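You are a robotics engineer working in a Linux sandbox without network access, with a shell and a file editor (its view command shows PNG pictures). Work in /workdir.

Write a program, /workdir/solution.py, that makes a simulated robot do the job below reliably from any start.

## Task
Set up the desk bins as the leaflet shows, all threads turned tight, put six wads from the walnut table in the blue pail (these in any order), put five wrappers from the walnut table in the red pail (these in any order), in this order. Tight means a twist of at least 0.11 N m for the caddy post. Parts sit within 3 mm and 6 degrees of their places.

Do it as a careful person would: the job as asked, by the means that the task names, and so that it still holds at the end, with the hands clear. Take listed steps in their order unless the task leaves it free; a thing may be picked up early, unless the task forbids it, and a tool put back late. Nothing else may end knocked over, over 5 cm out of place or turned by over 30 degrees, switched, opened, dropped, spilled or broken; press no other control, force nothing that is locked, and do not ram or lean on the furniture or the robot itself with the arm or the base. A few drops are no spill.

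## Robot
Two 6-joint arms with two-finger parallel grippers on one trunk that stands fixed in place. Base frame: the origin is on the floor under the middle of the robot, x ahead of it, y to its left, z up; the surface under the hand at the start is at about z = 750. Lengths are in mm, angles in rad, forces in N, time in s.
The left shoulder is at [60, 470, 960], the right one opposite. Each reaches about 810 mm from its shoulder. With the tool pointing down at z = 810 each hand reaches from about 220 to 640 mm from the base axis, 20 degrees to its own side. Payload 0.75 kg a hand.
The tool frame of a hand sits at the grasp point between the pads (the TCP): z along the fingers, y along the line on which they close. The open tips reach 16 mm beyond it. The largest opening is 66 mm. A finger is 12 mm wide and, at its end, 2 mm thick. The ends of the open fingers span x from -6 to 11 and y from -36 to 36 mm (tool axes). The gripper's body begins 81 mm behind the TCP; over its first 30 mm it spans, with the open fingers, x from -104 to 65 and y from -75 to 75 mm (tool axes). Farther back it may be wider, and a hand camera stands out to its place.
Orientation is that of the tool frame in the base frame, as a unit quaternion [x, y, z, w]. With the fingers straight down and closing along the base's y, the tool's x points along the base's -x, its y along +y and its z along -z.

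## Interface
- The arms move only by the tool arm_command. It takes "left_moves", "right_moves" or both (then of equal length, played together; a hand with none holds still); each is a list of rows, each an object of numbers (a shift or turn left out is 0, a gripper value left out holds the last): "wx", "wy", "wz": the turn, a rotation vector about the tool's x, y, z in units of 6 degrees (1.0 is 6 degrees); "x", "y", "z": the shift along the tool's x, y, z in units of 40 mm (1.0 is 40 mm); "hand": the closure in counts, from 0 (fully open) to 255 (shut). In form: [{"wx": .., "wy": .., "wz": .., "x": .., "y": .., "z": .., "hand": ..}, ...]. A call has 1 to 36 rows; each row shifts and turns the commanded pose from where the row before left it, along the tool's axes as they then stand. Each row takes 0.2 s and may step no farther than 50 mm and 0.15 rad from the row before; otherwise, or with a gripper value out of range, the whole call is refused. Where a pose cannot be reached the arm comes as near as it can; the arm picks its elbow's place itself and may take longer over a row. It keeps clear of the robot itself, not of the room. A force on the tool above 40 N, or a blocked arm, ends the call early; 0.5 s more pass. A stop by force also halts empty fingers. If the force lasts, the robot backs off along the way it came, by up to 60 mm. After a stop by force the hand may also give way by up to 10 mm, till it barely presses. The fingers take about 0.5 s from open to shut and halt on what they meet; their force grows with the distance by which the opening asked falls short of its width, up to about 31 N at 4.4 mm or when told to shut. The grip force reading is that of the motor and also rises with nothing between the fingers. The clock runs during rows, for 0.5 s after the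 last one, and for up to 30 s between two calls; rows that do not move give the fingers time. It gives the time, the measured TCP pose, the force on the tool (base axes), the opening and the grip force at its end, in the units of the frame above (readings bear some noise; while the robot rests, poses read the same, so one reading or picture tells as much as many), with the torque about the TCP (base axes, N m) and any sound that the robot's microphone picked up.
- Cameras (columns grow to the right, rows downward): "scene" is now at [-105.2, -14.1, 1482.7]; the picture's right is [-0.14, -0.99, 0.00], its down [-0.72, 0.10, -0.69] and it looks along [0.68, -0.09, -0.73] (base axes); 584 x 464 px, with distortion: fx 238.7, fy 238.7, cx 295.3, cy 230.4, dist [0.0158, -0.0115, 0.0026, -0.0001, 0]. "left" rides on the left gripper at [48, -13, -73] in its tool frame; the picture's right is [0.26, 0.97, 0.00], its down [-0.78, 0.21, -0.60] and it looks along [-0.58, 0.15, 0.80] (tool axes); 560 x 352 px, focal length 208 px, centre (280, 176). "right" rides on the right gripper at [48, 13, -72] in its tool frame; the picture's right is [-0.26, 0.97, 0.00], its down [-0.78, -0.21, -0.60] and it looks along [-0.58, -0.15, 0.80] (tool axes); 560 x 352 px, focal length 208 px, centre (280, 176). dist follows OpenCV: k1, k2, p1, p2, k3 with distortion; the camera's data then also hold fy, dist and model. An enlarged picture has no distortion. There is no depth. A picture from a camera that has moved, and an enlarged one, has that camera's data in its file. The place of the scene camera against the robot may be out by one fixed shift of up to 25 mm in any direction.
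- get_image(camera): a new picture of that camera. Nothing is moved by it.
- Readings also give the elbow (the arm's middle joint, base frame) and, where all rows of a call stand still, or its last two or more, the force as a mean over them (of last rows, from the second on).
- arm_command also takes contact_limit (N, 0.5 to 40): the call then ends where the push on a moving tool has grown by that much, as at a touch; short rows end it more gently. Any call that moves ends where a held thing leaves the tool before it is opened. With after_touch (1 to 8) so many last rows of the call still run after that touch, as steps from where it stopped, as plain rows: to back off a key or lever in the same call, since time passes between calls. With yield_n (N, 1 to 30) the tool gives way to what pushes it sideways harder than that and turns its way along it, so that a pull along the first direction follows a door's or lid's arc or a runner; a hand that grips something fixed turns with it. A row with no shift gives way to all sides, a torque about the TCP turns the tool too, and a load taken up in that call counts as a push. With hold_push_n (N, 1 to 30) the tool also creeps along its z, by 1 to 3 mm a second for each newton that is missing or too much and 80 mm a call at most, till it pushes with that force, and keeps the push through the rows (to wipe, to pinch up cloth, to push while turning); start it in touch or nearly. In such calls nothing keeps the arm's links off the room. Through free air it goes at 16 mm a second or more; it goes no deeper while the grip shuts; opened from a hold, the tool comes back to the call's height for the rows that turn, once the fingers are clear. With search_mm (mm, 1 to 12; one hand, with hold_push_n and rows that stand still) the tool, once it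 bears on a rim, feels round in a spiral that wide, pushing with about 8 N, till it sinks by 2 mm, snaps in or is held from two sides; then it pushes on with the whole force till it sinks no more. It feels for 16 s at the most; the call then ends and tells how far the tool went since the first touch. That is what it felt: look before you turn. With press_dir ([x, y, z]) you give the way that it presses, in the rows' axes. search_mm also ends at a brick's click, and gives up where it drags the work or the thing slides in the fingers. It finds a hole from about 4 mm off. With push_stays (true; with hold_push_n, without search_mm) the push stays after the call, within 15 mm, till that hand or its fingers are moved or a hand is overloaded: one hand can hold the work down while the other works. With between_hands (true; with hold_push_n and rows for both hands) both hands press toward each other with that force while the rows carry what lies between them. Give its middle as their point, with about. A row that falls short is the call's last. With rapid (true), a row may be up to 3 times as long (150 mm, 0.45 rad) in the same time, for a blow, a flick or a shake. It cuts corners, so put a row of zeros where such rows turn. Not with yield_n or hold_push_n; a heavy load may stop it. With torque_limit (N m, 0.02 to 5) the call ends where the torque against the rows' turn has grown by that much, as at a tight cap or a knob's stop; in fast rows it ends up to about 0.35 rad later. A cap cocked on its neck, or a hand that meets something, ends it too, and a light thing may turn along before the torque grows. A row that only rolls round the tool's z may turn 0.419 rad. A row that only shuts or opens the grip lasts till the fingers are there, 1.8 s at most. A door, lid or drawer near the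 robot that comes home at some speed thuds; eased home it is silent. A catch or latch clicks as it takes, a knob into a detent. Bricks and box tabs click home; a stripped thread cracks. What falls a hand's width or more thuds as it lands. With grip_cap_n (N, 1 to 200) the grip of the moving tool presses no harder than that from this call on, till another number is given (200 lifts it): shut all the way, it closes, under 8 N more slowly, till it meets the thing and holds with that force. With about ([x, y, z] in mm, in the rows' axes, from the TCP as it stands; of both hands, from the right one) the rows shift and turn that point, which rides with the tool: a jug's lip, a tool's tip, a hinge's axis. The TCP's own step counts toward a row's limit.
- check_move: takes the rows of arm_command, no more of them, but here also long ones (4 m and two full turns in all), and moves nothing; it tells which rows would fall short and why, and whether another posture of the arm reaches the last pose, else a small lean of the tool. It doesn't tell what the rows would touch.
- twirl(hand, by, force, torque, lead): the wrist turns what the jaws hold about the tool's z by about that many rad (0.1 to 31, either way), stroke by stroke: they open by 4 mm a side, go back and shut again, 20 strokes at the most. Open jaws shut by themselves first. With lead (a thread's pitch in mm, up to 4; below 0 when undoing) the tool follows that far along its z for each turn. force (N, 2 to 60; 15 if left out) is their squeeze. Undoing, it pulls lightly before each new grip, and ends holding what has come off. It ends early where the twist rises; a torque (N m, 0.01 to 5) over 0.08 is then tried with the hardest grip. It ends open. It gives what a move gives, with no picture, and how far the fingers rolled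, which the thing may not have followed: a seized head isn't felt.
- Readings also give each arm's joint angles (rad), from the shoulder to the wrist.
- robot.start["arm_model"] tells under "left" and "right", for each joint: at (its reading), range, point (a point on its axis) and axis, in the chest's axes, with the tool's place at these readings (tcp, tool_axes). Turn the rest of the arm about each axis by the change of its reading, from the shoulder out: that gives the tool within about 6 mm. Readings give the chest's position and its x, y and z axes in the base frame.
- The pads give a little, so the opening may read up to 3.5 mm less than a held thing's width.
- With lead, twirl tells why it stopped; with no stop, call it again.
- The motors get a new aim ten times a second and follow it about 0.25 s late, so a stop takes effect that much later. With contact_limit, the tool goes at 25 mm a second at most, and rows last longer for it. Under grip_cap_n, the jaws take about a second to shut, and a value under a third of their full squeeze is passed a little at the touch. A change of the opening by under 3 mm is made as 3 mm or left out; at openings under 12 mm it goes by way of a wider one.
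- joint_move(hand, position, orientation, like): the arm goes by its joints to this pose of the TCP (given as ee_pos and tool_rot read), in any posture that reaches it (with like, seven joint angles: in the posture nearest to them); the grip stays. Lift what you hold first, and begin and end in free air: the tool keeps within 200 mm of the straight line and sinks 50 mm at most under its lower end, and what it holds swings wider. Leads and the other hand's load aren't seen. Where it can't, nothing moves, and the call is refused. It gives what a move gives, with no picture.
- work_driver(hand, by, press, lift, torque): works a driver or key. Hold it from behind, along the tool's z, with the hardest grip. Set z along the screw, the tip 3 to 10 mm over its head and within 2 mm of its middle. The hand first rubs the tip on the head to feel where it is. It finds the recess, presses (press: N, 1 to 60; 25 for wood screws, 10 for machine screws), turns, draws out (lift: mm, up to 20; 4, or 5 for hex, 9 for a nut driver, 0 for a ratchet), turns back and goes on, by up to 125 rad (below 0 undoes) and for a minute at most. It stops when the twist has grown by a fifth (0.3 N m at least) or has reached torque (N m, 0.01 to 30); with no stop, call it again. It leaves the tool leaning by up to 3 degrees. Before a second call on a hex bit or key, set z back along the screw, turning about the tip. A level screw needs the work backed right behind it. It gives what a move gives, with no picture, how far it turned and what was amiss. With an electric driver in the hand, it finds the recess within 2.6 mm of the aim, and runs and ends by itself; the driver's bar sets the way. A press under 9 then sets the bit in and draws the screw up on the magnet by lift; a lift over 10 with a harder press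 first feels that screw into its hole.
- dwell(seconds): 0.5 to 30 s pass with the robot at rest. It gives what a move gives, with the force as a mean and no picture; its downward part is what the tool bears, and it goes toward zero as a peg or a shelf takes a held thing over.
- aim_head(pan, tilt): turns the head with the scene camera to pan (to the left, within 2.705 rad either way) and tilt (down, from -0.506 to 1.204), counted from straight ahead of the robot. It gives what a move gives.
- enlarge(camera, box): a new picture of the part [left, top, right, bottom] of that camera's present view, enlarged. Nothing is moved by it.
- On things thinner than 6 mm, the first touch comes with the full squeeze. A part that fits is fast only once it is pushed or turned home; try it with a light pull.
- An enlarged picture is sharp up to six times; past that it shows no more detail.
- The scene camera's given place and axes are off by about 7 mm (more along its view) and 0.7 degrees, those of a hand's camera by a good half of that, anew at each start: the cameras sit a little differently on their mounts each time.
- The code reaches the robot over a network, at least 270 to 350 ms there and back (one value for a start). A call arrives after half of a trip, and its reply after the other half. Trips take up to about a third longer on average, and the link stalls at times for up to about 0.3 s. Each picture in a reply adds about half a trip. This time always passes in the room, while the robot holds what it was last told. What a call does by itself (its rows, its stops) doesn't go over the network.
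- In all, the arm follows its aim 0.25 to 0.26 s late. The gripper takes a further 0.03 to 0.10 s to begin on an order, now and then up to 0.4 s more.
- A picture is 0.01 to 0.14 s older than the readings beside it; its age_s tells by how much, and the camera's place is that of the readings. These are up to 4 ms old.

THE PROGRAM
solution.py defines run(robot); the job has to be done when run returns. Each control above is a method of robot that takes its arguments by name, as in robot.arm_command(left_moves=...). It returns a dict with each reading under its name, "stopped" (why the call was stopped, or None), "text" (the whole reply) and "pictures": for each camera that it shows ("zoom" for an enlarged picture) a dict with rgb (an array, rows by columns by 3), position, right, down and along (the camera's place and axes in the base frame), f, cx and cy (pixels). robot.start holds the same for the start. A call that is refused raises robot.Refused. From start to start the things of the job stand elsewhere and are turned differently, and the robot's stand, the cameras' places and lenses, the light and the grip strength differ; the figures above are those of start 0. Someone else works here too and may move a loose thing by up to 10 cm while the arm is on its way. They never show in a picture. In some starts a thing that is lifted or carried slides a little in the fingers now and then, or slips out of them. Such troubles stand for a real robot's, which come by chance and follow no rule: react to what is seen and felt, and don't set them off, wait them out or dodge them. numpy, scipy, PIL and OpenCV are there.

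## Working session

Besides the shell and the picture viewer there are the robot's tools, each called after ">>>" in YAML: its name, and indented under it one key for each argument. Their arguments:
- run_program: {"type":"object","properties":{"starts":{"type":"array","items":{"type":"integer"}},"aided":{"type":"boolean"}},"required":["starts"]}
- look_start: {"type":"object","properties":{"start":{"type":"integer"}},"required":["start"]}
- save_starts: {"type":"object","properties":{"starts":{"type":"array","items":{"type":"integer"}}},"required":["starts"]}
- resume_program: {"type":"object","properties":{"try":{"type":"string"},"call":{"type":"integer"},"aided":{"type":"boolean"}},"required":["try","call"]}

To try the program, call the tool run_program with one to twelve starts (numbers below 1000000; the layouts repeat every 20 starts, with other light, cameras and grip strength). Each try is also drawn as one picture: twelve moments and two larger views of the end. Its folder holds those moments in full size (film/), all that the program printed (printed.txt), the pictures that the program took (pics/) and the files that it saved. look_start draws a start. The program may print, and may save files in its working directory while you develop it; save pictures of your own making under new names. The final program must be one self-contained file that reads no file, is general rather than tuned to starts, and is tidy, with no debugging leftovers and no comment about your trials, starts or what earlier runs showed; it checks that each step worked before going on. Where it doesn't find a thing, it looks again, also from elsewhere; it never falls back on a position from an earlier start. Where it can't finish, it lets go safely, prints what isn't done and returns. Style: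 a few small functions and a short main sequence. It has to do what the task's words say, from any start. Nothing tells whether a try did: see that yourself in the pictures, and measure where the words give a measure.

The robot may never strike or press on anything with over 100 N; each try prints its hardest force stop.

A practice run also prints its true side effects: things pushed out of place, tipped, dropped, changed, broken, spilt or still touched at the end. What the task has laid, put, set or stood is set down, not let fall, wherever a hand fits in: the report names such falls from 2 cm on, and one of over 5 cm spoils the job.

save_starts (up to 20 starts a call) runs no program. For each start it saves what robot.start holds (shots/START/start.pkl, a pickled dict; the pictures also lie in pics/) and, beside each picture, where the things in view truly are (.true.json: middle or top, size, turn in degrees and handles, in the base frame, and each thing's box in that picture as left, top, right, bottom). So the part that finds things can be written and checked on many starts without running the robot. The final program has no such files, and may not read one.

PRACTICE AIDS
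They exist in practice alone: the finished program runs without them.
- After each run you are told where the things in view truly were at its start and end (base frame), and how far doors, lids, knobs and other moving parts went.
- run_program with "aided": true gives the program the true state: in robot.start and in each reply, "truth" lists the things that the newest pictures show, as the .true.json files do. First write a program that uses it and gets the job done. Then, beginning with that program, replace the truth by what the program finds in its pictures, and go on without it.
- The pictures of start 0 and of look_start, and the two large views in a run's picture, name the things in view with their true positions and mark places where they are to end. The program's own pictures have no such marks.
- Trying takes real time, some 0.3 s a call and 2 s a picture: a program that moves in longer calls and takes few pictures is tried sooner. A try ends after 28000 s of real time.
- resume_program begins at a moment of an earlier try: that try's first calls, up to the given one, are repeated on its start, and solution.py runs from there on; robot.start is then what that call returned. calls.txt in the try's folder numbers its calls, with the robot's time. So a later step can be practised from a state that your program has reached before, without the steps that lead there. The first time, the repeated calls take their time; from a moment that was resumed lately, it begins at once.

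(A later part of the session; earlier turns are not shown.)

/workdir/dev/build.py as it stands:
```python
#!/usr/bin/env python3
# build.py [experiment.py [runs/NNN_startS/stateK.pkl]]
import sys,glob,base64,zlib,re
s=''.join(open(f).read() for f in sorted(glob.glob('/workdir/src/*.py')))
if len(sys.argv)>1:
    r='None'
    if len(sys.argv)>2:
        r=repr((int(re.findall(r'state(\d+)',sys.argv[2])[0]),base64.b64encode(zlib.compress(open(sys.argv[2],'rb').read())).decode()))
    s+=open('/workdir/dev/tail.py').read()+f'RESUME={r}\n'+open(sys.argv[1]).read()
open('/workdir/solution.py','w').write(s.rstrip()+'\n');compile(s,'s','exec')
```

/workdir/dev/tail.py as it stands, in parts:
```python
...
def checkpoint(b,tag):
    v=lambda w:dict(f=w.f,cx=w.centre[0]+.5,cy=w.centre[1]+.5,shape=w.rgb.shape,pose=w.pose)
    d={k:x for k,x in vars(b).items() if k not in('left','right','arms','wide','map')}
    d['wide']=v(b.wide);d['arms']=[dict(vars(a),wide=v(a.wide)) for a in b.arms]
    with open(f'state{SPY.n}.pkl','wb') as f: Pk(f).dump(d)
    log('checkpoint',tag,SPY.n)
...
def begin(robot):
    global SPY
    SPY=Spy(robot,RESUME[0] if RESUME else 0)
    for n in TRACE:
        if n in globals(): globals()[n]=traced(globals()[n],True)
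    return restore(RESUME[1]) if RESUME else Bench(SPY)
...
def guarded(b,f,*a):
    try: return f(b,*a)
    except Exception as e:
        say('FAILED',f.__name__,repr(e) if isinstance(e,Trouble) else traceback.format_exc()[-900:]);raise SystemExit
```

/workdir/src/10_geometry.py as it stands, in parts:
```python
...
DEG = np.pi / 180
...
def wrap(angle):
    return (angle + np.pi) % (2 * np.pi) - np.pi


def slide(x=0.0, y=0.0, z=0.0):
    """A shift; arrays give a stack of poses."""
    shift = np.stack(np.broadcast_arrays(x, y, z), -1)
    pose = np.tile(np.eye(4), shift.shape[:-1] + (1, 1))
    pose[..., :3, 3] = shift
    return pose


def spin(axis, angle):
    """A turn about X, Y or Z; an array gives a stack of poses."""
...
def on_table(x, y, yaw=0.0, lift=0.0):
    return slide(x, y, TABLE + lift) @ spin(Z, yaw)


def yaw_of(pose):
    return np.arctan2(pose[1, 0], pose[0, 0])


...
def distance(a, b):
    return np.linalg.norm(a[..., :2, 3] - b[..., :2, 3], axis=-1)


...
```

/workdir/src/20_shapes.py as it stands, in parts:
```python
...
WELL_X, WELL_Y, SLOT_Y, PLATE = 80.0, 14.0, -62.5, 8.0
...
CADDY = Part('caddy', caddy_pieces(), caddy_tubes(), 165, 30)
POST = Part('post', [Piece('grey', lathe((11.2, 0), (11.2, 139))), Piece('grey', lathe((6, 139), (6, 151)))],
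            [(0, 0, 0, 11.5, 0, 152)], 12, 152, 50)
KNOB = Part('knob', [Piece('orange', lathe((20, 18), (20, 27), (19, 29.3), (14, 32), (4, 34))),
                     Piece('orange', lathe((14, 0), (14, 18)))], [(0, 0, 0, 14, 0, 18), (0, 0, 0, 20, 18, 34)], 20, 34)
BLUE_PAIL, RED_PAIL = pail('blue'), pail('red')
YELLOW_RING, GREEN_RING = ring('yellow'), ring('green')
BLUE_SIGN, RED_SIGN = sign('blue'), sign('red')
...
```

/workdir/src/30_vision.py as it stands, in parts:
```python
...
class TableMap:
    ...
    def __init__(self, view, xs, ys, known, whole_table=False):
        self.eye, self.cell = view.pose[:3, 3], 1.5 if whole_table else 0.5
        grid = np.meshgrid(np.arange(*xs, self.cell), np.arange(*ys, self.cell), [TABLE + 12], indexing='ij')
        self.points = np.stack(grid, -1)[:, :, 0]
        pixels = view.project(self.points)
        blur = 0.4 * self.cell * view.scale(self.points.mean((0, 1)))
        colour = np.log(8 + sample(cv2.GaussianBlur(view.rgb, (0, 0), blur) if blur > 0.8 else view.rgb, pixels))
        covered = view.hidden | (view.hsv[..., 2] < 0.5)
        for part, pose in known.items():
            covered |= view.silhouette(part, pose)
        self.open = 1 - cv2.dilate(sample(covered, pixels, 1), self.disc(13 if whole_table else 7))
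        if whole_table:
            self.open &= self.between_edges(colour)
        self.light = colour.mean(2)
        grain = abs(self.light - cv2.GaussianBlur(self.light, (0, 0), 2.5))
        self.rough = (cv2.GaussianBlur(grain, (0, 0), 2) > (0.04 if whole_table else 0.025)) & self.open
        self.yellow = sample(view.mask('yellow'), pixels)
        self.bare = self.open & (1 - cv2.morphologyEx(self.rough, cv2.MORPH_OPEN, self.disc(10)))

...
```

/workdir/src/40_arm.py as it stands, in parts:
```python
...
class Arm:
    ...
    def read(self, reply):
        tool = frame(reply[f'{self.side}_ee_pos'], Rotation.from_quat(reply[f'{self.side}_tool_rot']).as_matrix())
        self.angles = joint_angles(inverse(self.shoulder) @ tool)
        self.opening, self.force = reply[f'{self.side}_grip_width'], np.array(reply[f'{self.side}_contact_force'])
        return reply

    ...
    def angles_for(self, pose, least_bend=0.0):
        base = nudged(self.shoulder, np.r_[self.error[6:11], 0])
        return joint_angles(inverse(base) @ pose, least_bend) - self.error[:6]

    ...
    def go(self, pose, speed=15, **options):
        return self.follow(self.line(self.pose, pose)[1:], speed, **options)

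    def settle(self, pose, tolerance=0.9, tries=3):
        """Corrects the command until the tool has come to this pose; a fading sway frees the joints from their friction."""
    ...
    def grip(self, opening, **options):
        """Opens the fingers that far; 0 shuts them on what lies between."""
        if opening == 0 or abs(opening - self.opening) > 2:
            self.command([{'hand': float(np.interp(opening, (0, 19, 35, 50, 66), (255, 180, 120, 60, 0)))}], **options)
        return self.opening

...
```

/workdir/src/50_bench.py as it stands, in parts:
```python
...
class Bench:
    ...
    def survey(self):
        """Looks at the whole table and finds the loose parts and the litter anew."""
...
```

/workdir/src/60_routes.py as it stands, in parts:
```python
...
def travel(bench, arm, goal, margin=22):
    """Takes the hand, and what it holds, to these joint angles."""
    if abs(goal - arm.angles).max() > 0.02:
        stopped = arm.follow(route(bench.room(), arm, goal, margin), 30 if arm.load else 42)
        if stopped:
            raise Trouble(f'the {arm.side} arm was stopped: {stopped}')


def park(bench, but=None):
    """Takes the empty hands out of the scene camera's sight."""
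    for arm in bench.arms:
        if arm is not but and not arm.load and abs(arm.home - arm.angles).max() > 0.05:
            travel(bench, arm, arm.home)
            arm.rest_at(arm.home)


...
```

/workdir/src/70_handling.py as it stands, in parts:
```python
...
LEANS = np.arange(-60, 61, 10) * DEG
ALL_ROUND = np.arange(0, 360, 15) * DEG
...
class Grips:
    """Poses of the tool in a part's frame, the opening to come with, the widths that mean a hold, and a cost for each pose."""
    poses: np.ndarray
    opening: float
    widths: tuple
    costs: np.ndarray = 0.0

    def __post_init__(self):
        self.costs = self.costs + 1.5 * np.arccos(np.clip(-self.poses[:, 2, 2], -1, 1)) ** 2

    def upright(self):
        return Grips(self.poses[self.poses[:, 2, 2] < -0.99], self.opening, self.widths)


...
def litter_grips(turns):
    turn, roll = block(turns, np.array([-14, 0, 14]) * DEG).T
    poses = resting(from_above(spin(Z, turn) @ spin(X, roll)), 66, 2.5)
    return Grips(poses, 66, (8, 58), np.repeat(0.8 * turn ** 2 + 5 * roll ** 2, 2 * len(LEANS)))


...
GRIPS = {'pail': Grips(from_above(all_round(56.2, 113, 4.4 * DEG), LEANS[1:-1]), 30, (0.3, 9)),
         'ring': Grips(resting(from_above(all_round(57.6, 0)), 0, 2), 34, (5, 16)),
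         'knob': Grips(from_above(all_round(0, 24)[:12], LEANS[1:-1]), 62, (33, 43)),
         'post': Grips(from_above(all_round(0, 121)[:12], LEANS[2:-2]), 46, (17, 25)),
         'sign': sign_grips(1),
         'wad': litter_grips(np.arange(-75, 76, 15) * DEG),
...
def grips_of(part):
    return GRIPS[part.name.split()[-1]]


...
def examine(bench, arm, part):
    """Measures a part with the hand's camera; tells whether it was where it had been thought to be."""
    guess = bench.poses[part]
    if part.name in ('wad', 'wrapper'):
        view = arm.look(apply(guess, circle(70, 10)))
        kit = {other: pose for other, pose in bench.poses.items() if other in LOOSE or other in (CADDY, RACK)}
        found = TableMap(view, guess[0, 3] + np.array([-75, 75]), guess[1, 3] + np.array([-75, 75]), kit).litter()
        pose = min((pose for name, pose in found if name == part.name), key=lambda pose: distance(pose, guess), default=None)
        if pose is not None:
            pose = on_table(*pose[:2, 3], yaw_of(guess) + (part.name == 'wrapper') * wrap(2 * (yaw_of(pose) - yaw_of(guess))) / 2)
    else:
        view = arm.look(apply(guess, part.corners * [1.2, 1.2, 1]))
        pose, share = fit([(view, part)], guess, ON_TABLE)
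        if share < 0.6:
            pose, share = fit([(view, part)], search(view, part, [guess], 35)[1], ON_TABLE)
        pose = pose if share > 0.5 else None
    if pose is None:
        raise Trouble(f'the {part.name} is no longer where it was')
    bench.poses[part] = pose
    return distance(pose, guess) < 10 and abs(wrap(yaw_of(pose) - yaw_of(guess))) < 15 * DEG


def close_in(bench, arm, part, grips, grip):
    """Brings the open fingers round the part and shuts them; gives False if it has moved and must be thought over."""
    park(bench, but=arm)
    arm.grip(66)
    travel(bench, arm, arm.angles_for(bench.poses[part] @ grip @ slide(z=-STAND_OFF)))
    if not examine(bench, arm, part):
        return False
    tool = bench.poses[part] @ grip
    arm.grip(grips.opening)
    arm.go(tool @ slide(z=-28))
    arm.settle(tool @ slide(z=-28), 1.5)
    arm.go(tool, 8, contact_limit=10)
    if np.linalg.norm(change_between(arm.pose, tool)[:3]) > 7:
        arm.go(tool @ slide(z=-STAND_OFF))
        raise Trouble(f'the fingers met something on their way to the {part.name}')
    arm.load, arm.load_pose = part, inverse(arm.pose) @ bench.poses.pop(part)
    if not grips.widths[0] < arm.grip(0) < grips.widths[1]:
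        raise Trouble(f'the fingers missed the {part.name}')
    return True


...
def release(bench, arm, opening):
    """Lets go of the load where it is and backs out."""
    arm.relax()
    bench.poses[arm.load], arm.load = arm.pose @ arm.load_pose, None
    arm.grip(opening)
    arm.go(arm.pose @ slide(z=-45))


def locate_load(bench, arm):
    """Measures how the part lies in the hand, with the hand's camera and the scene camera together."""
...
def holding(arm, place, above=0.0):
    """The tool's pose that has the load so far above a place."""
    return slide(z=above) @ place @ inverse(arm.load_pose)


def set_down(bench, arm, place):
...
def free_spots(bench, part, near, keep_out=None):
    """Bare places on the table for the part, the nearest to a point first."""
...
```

View /tmp/m.png

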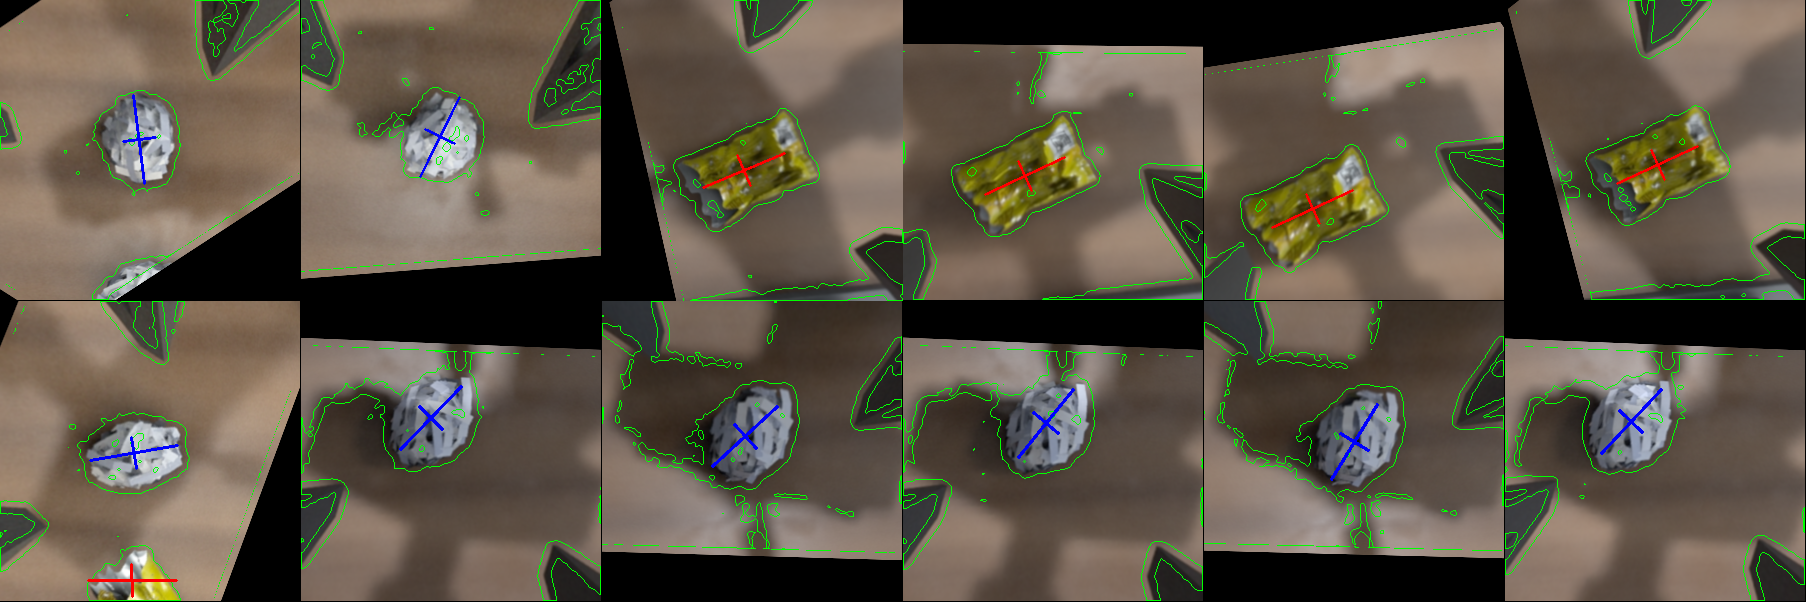

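```bash
cd /workdir; sed -i 's/(0.04 if whole_table else 0.025)/(0.04 if whole_table else 0.03)/' src/30_vision.py; python3 - <<'E'
p='src/70_handling.py';s=open(p).read()
s=s.replace("return distance(pose, guess) < 10 and abs(wrap(yaw_of(pose) - yaw_of(guess))) < 15 * DEG","return distance(pose, guess) < 15 and abs(wrap(yaw_of(pose) - yaw_of(guess))) < 20 * DEG")
s=s.replace('''    costs: np.ndarray = 0.0

''','''    costs: np.ndarray = 0.0
    squeeze: float = 200.0

''').replace("the widths that mean a hold, and a cost for each pose.","the widths that mean a hold, each pose's cost, the most force.")
s=s.replace("5 * roll ** 2, 2 * len(LEANS)))","5 * roll ** 2, 2 * len(LEANS)), squeeze=9.0)")
s=s.replace("arm.grip(0) < grips.widths[1]","arm.grip(0, grip_cap_n=grips.squeeze) < grips.widths[1]")
open(p,'w').write(s)
E
cat > src/80_steps.py <<'E'
# ---------------------------------------------------------------- the leaflet's steps

STUD_TOP = 30.0
SEATS = {POST: slide(0, WELL_Y, 16), KNOB: slide(0, WELL_Y, 155),
         BLUE_PAIL: slide(-WELL_X, WELL_Y, PLATE), RED_PAIL: slide(WELL_X, WELL_Y, PLATE),
         YELLOW_RING: slide(-WELL_X, WELL_Y, 116), GREEN_RING: slide(WELL_X, WELL_Y, 116),
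         BLUE_SIGN: slide(-WELL_X, SLOT_Y, PLATE), RED_SIGN: slide(WELL_X, SLOT_Y, PLATE)}


def seat(bench, part):
    return bench.poses[CADDY] @ SEATS[part]


def any_way_round(place):
    return place @ spin(Z, ALL_ROUND[::2])


def line_up(bench, arm, place, above):
    """Holds the load square, so far above its place."""
    travel(bench, arm, arm.angles_for(holding(arm, place, above + 8)))
    locate_load(bench, arm)
    arm.go(holding(arm, place, above))
    arm.settle(holding(arm, place, above))


E
cat > src/90_main.py <<'E'
# ---------------------------------------------------------------- the job

def recover(bench):
    """Frees both hands, setting down what they still hold, and looks at the table anew."""
    for arm in bench.arms:
        if arm.load and arm.grip(0) < grips_of(arm.load).widths[0]:
            arm.load = None
        if arm.load is CADDY:
            release(bench, arm, arm.opening + 20)
        if arm.load:
            pose = arm.pose @ arm.load_pose
            spot = free_spots(bench, arm.load, pose[:2, 3])[0]
            set_down(bench, arm, on_table(*spot, yaw_of(pose)))
    park(bench)
    bench.survey()


def attempt(bench, step, *arguments):
    for tries_left in (3, 2, 1, 0):
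        try:
            return step(bench, *arguments)
        except Trouble:
            bench.failures += 1
            recover(bench)
            if not tries_left:
                raise


E
sed -i "s/    return GRIPS\[part.name.split()\[-1\]\]/    return BY_ONE_WALL if part is CADDY else GRIPS[part.name.split()[-1]]/" src/70_handling.py
cat > dev/x1.py <<'E'
def run(robot):
  try:
    b=begin(robot)
    guarded(b,get_ready);checkpoint(b,'ready')
    guarded(b,attempt,fetch_caddy);checkpoint(b,'fetched')
    for a in b.arms: guarded(b,calibrate,a,5,40)
    checkpoint(b,'calibrated')
    A=b.right
    place=guarded(b,pick_for,POST,GRIPS['post'].upright(),A,any_way_round(seat(b,POST)))
    guarded(b,line_up,A,place,STUD_TOP-16+4);checkpoint(b,'post above')
  except SystemExit: pass
E
dev/build.py dev/x1.py; python3 dev/t6.py | cut -c1-90 | head -3
```

```text
20 0.8s bpa:1 rpa:1 yri:0 gri:0 kkn:0 rsi:0/0 bsi:1/2 ppo:1 6 5 [3. 2. 3. 2. 3. 2.]
21 0.8s bpa:1 rpa:1 yri:0 gri:0 kkn:0 rsi:1/1 bsi:1/1 ppo:0 6 5 [2. 1. 3. 6. 1. 3.]
22 0.7s bpa:1 rpa:1 yri:0 gri:0 kkn:0 rsi:0/0 bsi:0/0 ppo:0 6 5 [9. 4. 1. 7. 2. 1.]
```

>>> run_program:
  starts: [0,4]

```text
start 0: the program ran to its end; ended at 318 s after 169 calls; force stops 0; side effects: none; picture: runs/015_start0/film.png
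truly, at the start (base frame, mm): bin caddy middle [580.0, -99.0, 765.0], turned -88.0 degrees; blue pail middle [664.0, 139.0, 810.0], turned 90.0 degrees; blue sign middle [516.0, -536.0, 779.0], turned -112.0 degrees; red pail middle [629.0, -343.0, 810.0], turned 171.0 degrees; red sign middle [484.0, -523.0, 779.0], turned -112.0 degrees; caddy post middle [549.0, -549.0, 834.0], turned 68.0 degrees; carrying knob middle [599.0, 267.0, 767.0], turned -85.0 degrees; yellow pail ring middle [749.0, 300.0, 758.0], turned -24.0 degrees; green pail ring middle [684.0, -509.0, 758.0], turned 98.0 degrees; wad middle [388.0, -365.0, 763.0], turned -69.0 degrees; wad middle [368.0, 16.0, 763.0], turned -30.0 degrees; wad middle [478.0, -347.0, 763.0], turned -31.0 degrees; wad middle [297.0, -339.0, 762.0], turned -31.0 degrees; wad middle [430.0, 150.0, 761.0], turned -76.0 degrees; wad middle [348.0, 145.0, 762.0], turned 12.0 degrees; wrapper middle [702.0, -218.0, 760.0], turned 90.0 degrees
truly, at the end (base frame, mm): bin caddy middle [510.0, -162.0, 765.0], turned -89.0 degrees; blue pail middle [664.0, 139.0, 810.0], turned 90.0 degrees; blue sign middle [516.0, -536.0, 779.0], turned -112.0 degrees; red pail middle [629.0, -343.0, 810.0], turned 171.0 degrees; red sign middle [484.0, -523.0, 779.0], turned -112.0 degrees; caddy post middle [549.0, -549.0, 834.0], turned 68.0 degrees; carrying knob middle [599.0, 267.0, 767.0], turned -85.0 degrees; yellow pail ring middle [749.0, 300.0, 758.0], turned -24.0 degrees; green pail ring middle [684.0, -509.0, 758.0], turned 98.0 degrees; wad middle [332.0, 338.0, 762.0], turned 12.0 degrees; wad middle [355.0, 271.0, 763.0], turned 60.0 degrees; wad middle [266.0, 290.0, 761.0], turned -94.0 degrees; wad middle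 [297.0, -339.0, 762.0], turned -31.0 degrees; wad middle [388.0, -365.0, 763.0], turned -69.0 degrees; wrapper middle [416.0, -436.0, 759.0], turned -64.0 degrees; wrapper middle [484.0, 233.0, 760.0], turned -139.0 degrees
[169] FAILED attempt Trouble('the caddy is no longer where it was')

start 4: the program ran to its end; ended at 312 s after 155 calls; force stops 0; side effects: none; picture: runs/015_start4/film.png
truly, at the start (base frame, mm): bin caddy middle [576.0, -62.0, 765.0], turned 78.0 degrees; blue pail middle [616.0, 179.0, 810.0], turned -95.0 degrees; blue sign middle [469.0, -429.0, 779.0], turned -90.0 degrees; red pail middle [603.0, -310.0, 810.0], turned -94.0 degrees; red sign middle [434.0, -429.0, 779.0], turned -90.0 degrees; caddy post middle [504.0, -429.0, 834.0], turned 90.0 degrees; carrying knob middle [520.0, 459.0, 767.0], turned 32.0 degrees; yellow pail ring middle [763.0, 373.0, 758.0], turned -18.0 degrees; green pail ring middle [718.0, -512.0, 758.0], turned 29.0 degrees; wad middle [495.0, 191.0, 762.0], turned -63.0 degrees; wad middle [411.0, -18.0, 761.0], turned 5.0 degrees; wad middle [346.0, -344.0, 762.0], turned -51.0 degrees; wad middle [265.0, -23.0, 763.0], turned -37.0 degrees; wad middle [388.0, 165.0, 763.0], turned -158.0 degrees; wad middle [466.0, -323.0, 763.0], turned 141.0 degrees; wrapper middle [393.0, -113.0, 760.0], turned 159.0 degrees
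truly, at the end (base frame, mm): bin caddy middle [576.0, -62.0, 765.0], turned 78.0 degrees; blue pail middle [616.0, 179.0, 810.0], turned -95.0 degrees; blue sign middle [469.0, -429.0, 779.0], turned -90.0 degrees; red pail middle [603.0, -310.0, 810.0], turned -94.0 degrees; red sign middle [434.0, -429.0, 779.0], turned -90.0 degrees; caddy post middle [504.0, -429.0, 834.0], turned 90.0 degrees; carrying knob middle [520.0, 459.0, 767.0], turned 32.0 degrees; yellow pail ring middle [763.0, 373.0, 758.0], turned -18.0 degrees; green pail ring middle [718.0, -512.0, 758.0], turned 29.0 degrees; wad middle [340.0, 325.0, 763.0], turned 14.0 degrees; wad middle [361.0, 258.0, 763.0], turned -67.0 degrees; wad middle [346.0, -344.0, 762.0], turned -51.0 degrees; wad middle [411.0, -18.0, 761.0], turned 5.0 degrees; wad middle [466.0, -323.0, 763.0], turned 141.0 degrees; wrapper middle [352.0, -265.0, 759.0], turned -142.0 degrees; wrapper middle [330.0, -509.0, 760.0], turned -118.0 degrees
[155] FAILED attempt Trouble('the wrapper did not come up: stopped in row 5 (right hand): the held thing left the tool; the commanded pose is now the measured one')
```

```bash
cd /workdir; cat > dev/tr.sh <<'E'
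#!/bin/bash
# tr.sh RUN FROM TO [brief]
awk -F'[][]' -v a=$2 -v b=$3 '$2>=a && $2<=b' /workdir/runs/$1/trace.txt | grep -v "> examine\|= close_in\|= shift_to\|> release\|\]    joint" | if [ -n "$4" ]; then grep -v "settle" | awk '!/arm_c/ || /stopped|out of|sound|click/'; else cat; fi | sed 's/ \+/ /g; s/; the commanded pose.*//' | cut -c1-${W:-210}
E
chmod +x dev/tr.sh; dev/tr.sh 015_start0 95 170 b; echo; dev/tr.sh 015_start4 50 160 b
```

```text
[97] > shift_to wrapper a(42, 2) .
[97] > shift_to wrapper a(128, 2) .
[97] > close_in left wrapper . <[ 0. 0. 19.6] y0.0 t10.0>
[99] = examine left wrapper -> True 0.0s
[103] > set_down left <[478. 227. 750.] y-138.1 t0.0>
[108] > drag_once
[108] > close_in right caddy . <[27.4 -0.1 30.8] y-75.0 t20.0>
[112] fit caddy <[ 577.6 -105.6 750. ] y-88.5 t0.0> d [-0.9 -0.4 -0. -0. -0. -0.1] share 0.98
[112] = examine right caddy -> True 0.1s
[126] fit caddy <[ 455.7 -109.2 750. ] y-89.0 t0.0> d [ 0.4 0.3 -0. 0. 0. 0. ] share 0.92
[129] > clear_lane
[129] > shift_to wrapper a(42, 2) .
[129] > close_in right wrapper . <[ 0. 0. 18.5] y180.0 t0.0>
[132] = examine right wrapper -> True 0.0s
[136] > set_down right <[ 415. -445. 750.] y116.1 t0.0>
[141] > drag_once
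[141] > close_in right caddy . <[ 0. 14. 28.] y180.0 t10.0>
[143] fit caddy <[ 436.4 -115.4 750. ] y-78.8 t0.0> d [-19.3 -6.2 -0. 0. -0. 10.2] share 0.05
[143] fit caddy <[ 505.4 -168.1 750. ] y-86.3 t0.0> d [ 7.6 -6.7 0. -0. -0. 2.7] share 0.38
[143] ! examine the caddy is no longer where it was
[143] ! close_in the caddy is no longer where it was
[143] ! drag_once the caddy is no longer where it was
[143] ! fetch_caddy the caddy is no longer where it was
[148] > fetch_caddy
[148] > clear_lane
[148] > drag_once
[148] > close_in right caddy . <[ 0. 14. 28.] y180.0 t10.0>
[150] fit caddy <[ 435.1 -115. 750. ] y-76.1 t0.0> d [-20.6 -5.8 0. -0. 0. 12.9] share 0.05
[150] fit caddy <[ 506.9 -163.9 750. ] y-85.6 t0.0> d [ 8.6 -2.8 -0. 0. 0. 3.5] share 0.21
[150] ! examine the caddy is no longer where it was
[150] ! close_in the caddy is no longer where it was
[150] ! drag_once the caddy is no longer where it was
[150] ! fetch_caddy the caddy is no longer where it was
[155] > fetch_caddy
[155] > clear_lane
[155] > drag_once
[155] > close_in right caddy . <[ 0. 14. 28.] y0.0 t0.0>
[157] fit caddy <[456.3 -84.3 750. ] y-97.7 t0.0> d [ 0.6 25. -0. -0. 0. -8.7] share 0.04
[157] fit caddy <[ 507. -127.9 750. ] y-89.1 t0.0> d [ 2.7 -1.9 0. -0. -0. -0.1] share 0.35
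[157] ! examine the caddy is no longer where it was
[157] ! close_in the caddy is no longer where it was
[157] ! drag_once the caddy is no longer where it was
[157] ! fetch_caddy the caddy is no longer where it was
[162] > fetch_caddy
[162] > clear_lane
[162] > drag_once
[162] > close_in right caddy . <[ 0. 14. 28.] y180.0 t40.0>
[164] fit caddy <[ 446.9 -114.3 750. ] y-104.9 t0.0> d [ -8.8 -5. 0. 0. 0. -15.9] share 0.05
[164] fit caddy <[508.1 -68.7 750. ] y-90.0 t0.0> d [ 3. 4. 0. -0. -0. -0.9] share 0.34
[164] ! examine the caddy is no longer where it was
[164] ! close_in the caddy is no longer where it was
[164] ! drag_once the caddy is no longer where it was
[164] ! fetch_caddy the caddy is no longer where it was
[169] ## FAILED attempt Trouble('the caddy is no longer where it was')

[50] checkpoint ready 50
[50] > fetch_caddy
[50] > clear_lane
[50] > shift_to wad a(146, 2) .
[50] > close_in left wad . <[ 0. 0. 18.5] y180.0 t0.0>
[52] = examine left wad -> True 0.0s
[57] > set_down left <[331. 332. 750.] y-156.0 t0.0>
[62] > shift_to wrapper a(63, 2) .
[62] > close_in right wrapper . <[ 0. 0. 18.5] y0.0 t0.0>
[66] = examine right wrapper -> True 0.0s
[70] > set_down right <[ 352. -256. 750.] y-149.4 t0.0>
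[75] > shift_to wrapper a(60, 2) .
[75] > close_in right wrapper . <[ 0. 0. 20.3] y10.0 t20.0>
[77] = examine right wrapper -> True 0.0s
[81] arm_c r n=5 p=[299.3 121.9 801.4] F=[0.7 1.3 0. ] w=0.0 t=159.3 stopped in row 5 (right hand): the held thing left the tool
[81] ! shift_to the wrapper did not come up: stopped in row 5 (right hand): the held thing left the tool
[81] ! clear_lane the wrapper did not come up: stopped in row 5 (right hand): the held thing left the tool
[81] ! fetch_caddy the wrapper did not come up: stopped in row 5 (right hand): the held thing left the tool
[87] > fetch_caddy
[87] > clear_lane
[87] > shift_to wrapper a(60, 2) .
[87] > close_in right wrapper . <[ 0. 0. 20.3] y0.0 t20.0>
[90] = examine right wrapper -> True 0.0s
[94] arm_c r n=5 p=[293.1 120.8 803.2] F=[ 0.7 0.2 -0.4] w=0.0 t=186.2 stopped in row 5 (right hand): the held thing left the tool
[94] ! shift_to the wrapper did not come up: stopped in row 5 (right hand): the held thing left the tool
[94] ! clear_lane the wrapper did not come up: stopped in row 5 (right hand): the held thing left the tool
[94] ! fetch_caddy the wrapper did not come up: stopped in row 5 (right hand): the held thing left the tool
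[100] > fetch_caddy
[100] > clear_lane
[100] > shift_to wrapper a(60, 2) .
[100] > close_in right wrapper . <[ 0. 0. 20.3] y-170.0 t20.0>
[103] = examine right wrapper -> True 0.0s
[107] > set_down right <[ 331. -508. 750.] y55.7 t0.0>
[110] arm_c r n=4 {'contact_limit': 8} p=[ 329.1 -511.9 771.3] F=[ 0.8 -0.1 0.5] w=34.3 t=223.2 stopped in row 4 (right hand): the force on the tool changed by as much as was asked
[113] > shift_to wad a(119, 2) .
[113] > close_in left wad . <[ 0. 0. 18.5] y180.0 t0.0>
[117] = examine left wad -> True 0.0s
[121] > set_down left <[352. 269. 750.] y-74.9 t0.0>
[126] > shift_to wrapper a(44, 2) .
[126] > close_in right wrapper . <[ 0. 0. 18.5] y-10.0 t0.0>
[130] = examine right wrapper -> True 0.0s
[134] arm_c r n=5 p=[ 389.3 -113. 790.2] F=[-3.1 -3.2 -0.1] w=12.2 t=273.1 stopped in row 5 (right hand): the held thing left the tool
[134] ! shift_to the wrapper did not come up: stopped in row 5 (right hand): the held thing left the tool
[134] ! clear_lane the wrapper did not come up: stopped in row 5 (right hand): the held thing left the tool
[134] ! fetch_caddy the wrapper did not come up: stopped in row 5 (right hand): the held thing left the tool
[140] > fetch_caddy
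[140] > clear_lane
[140] > shift_to wrapper a(48, 2) .
[140] > close_in right wrapper . <[ 0. 0. 20.3] y180.0 t20.0>
[143] = examine right wrapper -> False 0.1s
[143] > shift_to wrapper a(48, 2) .
[143] > close_in right wrapper . <[ 0. 0. 18.9] y-10.0 t10.0>
[145] = examine right wrapper -> True 0.0s
[149] arm_c r n=5 p=[ 388.8 -116.7 794.5] F=[-1. -0.3 -0.2] w=12.7 t=304.4 stopped in row 5 (right hand): the held thing left the tool
[149] ! shift_to the wrapper did not come up: stopped in row 5 (right hand): the held thing left the tool
[149] ! clear_lane the wrapper did not come up: stopped in row 5 (right hand): the held thing left the tool
[149] ! fetch_caddy the wrapper did not come up: stopped in row 5 (right hand): the held thing left the tool
[155] ## FAILED attempt Trouble('the wrapper did not come up: stopped in row 5 (right hand): the held thing left the tool
```

```bash
cd /workdir; dev/tr.sh 015_start4 64 81 | grep -v "^.\{0,6\} joint"; dev/tr.sh 015_start4 90 94;dev/tr.sh 015_start4 103 107; dev/tr.sh 015_start4 130 134; dev/tr.sh 015_start4 145 149;  dev/tr.sh 015_start0 112 122; grep -n -i "fell\|fall\|drop\|slip" runs/015_start4/*.txt | grep -v trace | head -5; tail -3 runs/015_start4/calls.txt | cut -c1-300
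```

```text
[65] arm_c r n=11 p=[ 286.5 -212.1 839.1] F=[0.6 0.2 2.7] w=65.9 t=129.1
[66] = examine right wrapper -> True 0.0s
[67] arm_c r n=3 p=[ 282.7 -217.7 796.1] F=[0.4 0.5 1.7] w=65.9 t=131.1
[67] settle [ 0.6 -0.1 -1.2 0. -0. 0.3] -> [ 0.6 -0.1 -1.2 0. -0. 0.3] 0
[68] arm_c r n=4 {'contact_limit': 10} p=[ 282.3 -218. 768.2] F=[0.8 0.8 2.6] w=65.9 t=133.0
[69] arm_c r n=1 {'grip_cap_n': 9.0} p=[ 281. -218.4 766.5] F=[ 0.9 1. -0.1] w=40.2 t=135.9
[70] arm_c r n=5 p=[ 281.9 -218. 796.4] F=[-0.3 -1.4 -3.2] w=40.2 t=137.8
[70] > set_down right <[ 352. -256. 750.] y-149.4 t0.0>
[71] arm_c r n=4 p=[ 354.3 -265.6 792.7] F=[-1.7 -2. 0.7] w=40.2 t=139.4
[72] arm_c r n=4 {'contact_limit': 8} p=[ 354.5 -264.9 765.8] F=[-2. -1.7 1.8] w=40.2 t=141.3
[73] arm_c r n=1 p=[ 354.7 -264.7 765.8] F=[-0.6 0.3 -0.4] w=40.2 t=142.4
[74] arm_c r n=1 p=[ 354.9 -264.9 765.8] F=[ 0.3 0.1 -0.1] w=65.9 t=143.7
[75] arm_c r n=4 p=[ 355.1 -265.1 811.6] F=[ 0. 0. -2.9] w=65.9 t=145.3
[75] > shift_to wrapper a(60, 2) .
[75] > close_in right wrapper . <[ 0. 0. 20.3] y10.0 t20.0>
[76] arm_c r n=11 p=[278.4 110.7 836.2] F=[-2. -7.2 0.3] w=65.9 t=148.6
[77] = examine right wrapper -> True 0.0s
[78] arm_c r n=3 p=[290.9 113.4 798.1] F=[-2.2 -6.3 1. ] w=65.9 t=150.7
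[78] settle [ 0.2 -1.3 1.1 0. 0.1 -0.1] -> [ 0.2 -1.3 1.1 0. 0.1 -0.1] 0
[79] arm_c r n=5 {'contact_limit': 10} p=[298.3 119.4 771.1] F=[-2.7 -7.4 1.3] w=65.9 t=152.8
[80] arm_c r n=1 {'grip_cap_n': 9.0} p=[299.3 121. 772. ] F=[-2.7 -4.7 1.9] w=33.2 t=156.2
[81] arm_c r n=5 p=[299.3 121.9 801.4] F=[0.7 1.3 0. ] w=0.0 t=159.3 stopped in row 5 (right hand): the held thing left the tool
[81] ! shift_to the wrapper did not come up: stopped in row 5 (right hand): the held thing left the tool
[81] ! clear_lane the wrapper did not come up: stopped in row 5 (right hand): the held thing left the tool
[81] ! fetch_caddy the wrapper did not come up: stopped in row 5 (right hand): the held thing left the tool
[90] = examine right wrapper -> True 0.0s
[91] arm_c r n=4 p=[288.6 114.1 797.8] F=[-0.7 -2.8 2.3] w=65.9 t=177.8
[91] settle [ 0.2 -1. 0.9 0.1 -0.1 -0.2] -> [ 0.2 -1. 0.9 0.1 -0.1 -0.2] 0
[92] arm_c r n=4 {'contact_limit': 10} p=[293.9 121.9 772. ] F=[-2.3 -8.6 1. ] w=65.9 t=179.8
[93] arm_c r n=1 {'grip_cap_n': 9.0} p=[294.4 122.2 772.2] F=[-1.8 -5.7 1.6] w=33.5 t=183.1
[94] arm_c r n=5 p=[293.1 120.8 803.2] F=[ 0.7 0.2 -0.4] w=0.0 t=186.2 stopped in row 5 (right hand): the held thing left the tool
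[94] ! shift_to the wrapper did not come up: stopped in row 5 (right hand): the held thing left the tool
[94] ! clear_lane the wrapper did not come up: stopped in row 5 (right hand): the held thing left the tool
[94] ! fetch_caddy the wrapper did not come up: stopped in row 5 (right hand): the held thing left the tool
[103] = examine right wrapper -> True 0.0s
[104] arm_c r n=4 p=[292.8 117.3 797.5] F=[-3.4 -6.3 1. ] w=65.9 t=204.7
[104] settle [-1.1 0.2 0.9 0. -0.1 -0.1] -> [-1.1 0.2 0.9 0. -0.1 -0.1] 0
[105] arm_c r n=4 {'contact_limit': 10} p=[296.4 125.9 771.9] F=[-2.6 -7.5 1.1] w=65.9 t=206.8
[106] arm_c r n=1 {'grip_cap_n': 9.0} p=[297.1 126.4 771.5] F=[-0.9 -3.8 0.8] w=33.8 t=210.0
[107] arm_c r n=5 p=[296.9 125.7 795. ] F=[ 0.1 1.4 -3.2] w=33.8 t=211.8
[107] > set_down right <[ 331. -508. 750.] y55.7 t0.0>
[130] = examine right wrapper -> True 0.0s
[131] arm_c r n=4 p=[ 390.9 -111.9 795.9] F=[0.3 0.3 1.4] w=65.9 t=265.5
[131] settle [-0.2 -0.3 -1.3 -0. 0.1 -0.2] -> [-0.2 -0.3 -1.3 -0. 0.1 -0.2] 0
[132] arm_c r n=4 {'contact_limit': 10} p=[ 390.1 -112.6 767.8] F=[0.2 0. 2.2] w=65.9 t=267.6
[133] arm_c r n=1 {'grip_cap_n': 9.0} p=[ 390. -112.9 767.4] F=[0.6 0.5 4.7] w=39.2 t=270.4
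[134] arm_c r n=5 p=[ 389.3 -113. 790.2] F=[-3.1 -3.2 -0.1] w=12.2 t=273.1 stopped in row 5 (right hand): the held thing left the tool
[134] ! shift_to the wrapper did not come up: stopped in row 5 (right hand): the held thing left the tool
[134] ! clear_lane the wrapper did not come up: stopped in row 5 (right hand): the held thing left the tool
[134] ! fetch_caddy the wrapper did not come up: stopped in row 5 (right hand): the held thing left the tool
[145] = examine right wrapper -> True 0.0s
[146] arm_c r n=4 p=[ 393.2 -120. 795.8] F=[0.6 0.2 1.6] w=65.9 t=296.7
[146] settle [-0.9 -1.4 -1.2 -0.2 0.3 0.1] -> [-0.9 -1.4 -1.2 -0.2 0.3 0.1] 0
[147] arm_c r n=4 {'contact_limit': 10} p=[ 388.4 -118.3 767.4] F=[-0.7 -1.9 1.5] w=65.9 t=298.7
[148] arm_c r n=1 {'grip_cap_n': 9.0} p=[ 388.4 -116.7 766.8] F=[-1.2 -0.4 3.7] w=39.2 t=301.8
[149] arm_c r n=5 p=[ 388.8 -116.7 794.5] F=[-1. -0.3 -0.2] w=12.7 t=304.4 stopped in row 5 (right hand): the held thing left the tool
[149] ! shift_to the wrapper did not come up: stopped in row 5 (right hand): the held thing left the tool
[149] ! clear_lane the wrapper did not come up: stopped in row 5 (right hand): the held thing left the tool
[149] ! fetch_caddy the wrapper did not come up: stopped in row 5 (right hand): the held thing left the tool
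[112] fit caddy <[ 577.6 -105.6 750. ] y-88.5 t0.0> d [-0.9 -0.4 -0. -0. -0. -0.1] share 0.98
[112] = examine right caddy -> True 0.1s
[113] arm_c r n=1 p=[ 560.3 -128.2 847.2] F=[-1.7 -0.8 -0.3] w=26.8 t=223.9
[114] arm_c r n=3 p=[ 570.5 -126.4 807.8] F=[-6.3 -4.6 0.6] w=26.8 t=225.3
[114] settle [-1.1 0.9 0.1 0. 0.1 0.1] -> [-1.1 0.9 0.1 0. 0.1 0.1] 0
[115] arm_c r n=4 {'contact_limit': 10} p=[ 579.4 -123.9 781.8] F=[-6.3 -4.2 1.5] w=26.8 t=227.4
[116] arm_c r n=1 {'grip_cap_n': 200.0} p=[ 580.6 -124.4 781.9] F=[-5.4 -2.9 5.2] w=5.0 t=228.6
[117] arm_c r n=13 p=[ 458.1 -129.3 782.1] F=[ 7.5 4.2 -2.5] w=5.0 t=232.0
[118] arm_c r n=1 p=[ 457.2 -129.4 782.2] F=[-0.8 -0.2 0.4] w=5.0 t=233.1
[119] arm_c r n=1 p=[ 457.3 -129.4 782.2] F=[-1.1 -1. -0.1] w=25.9 t=234.3
[120] arm_c r n=4 p=[ 442. -134.3 822. ] F=[ 4.6 3.5 -3. ] w=25.9 t=236.0
[121] arm_c r n=14 p=[ 283.5 -520.8 1079.9] F=[3.4 0.2 2. ] w=25.9 t=239.7
153 310.6 s enlarge
154 311.1 s enlarge
155 311.6 s enlarge
```

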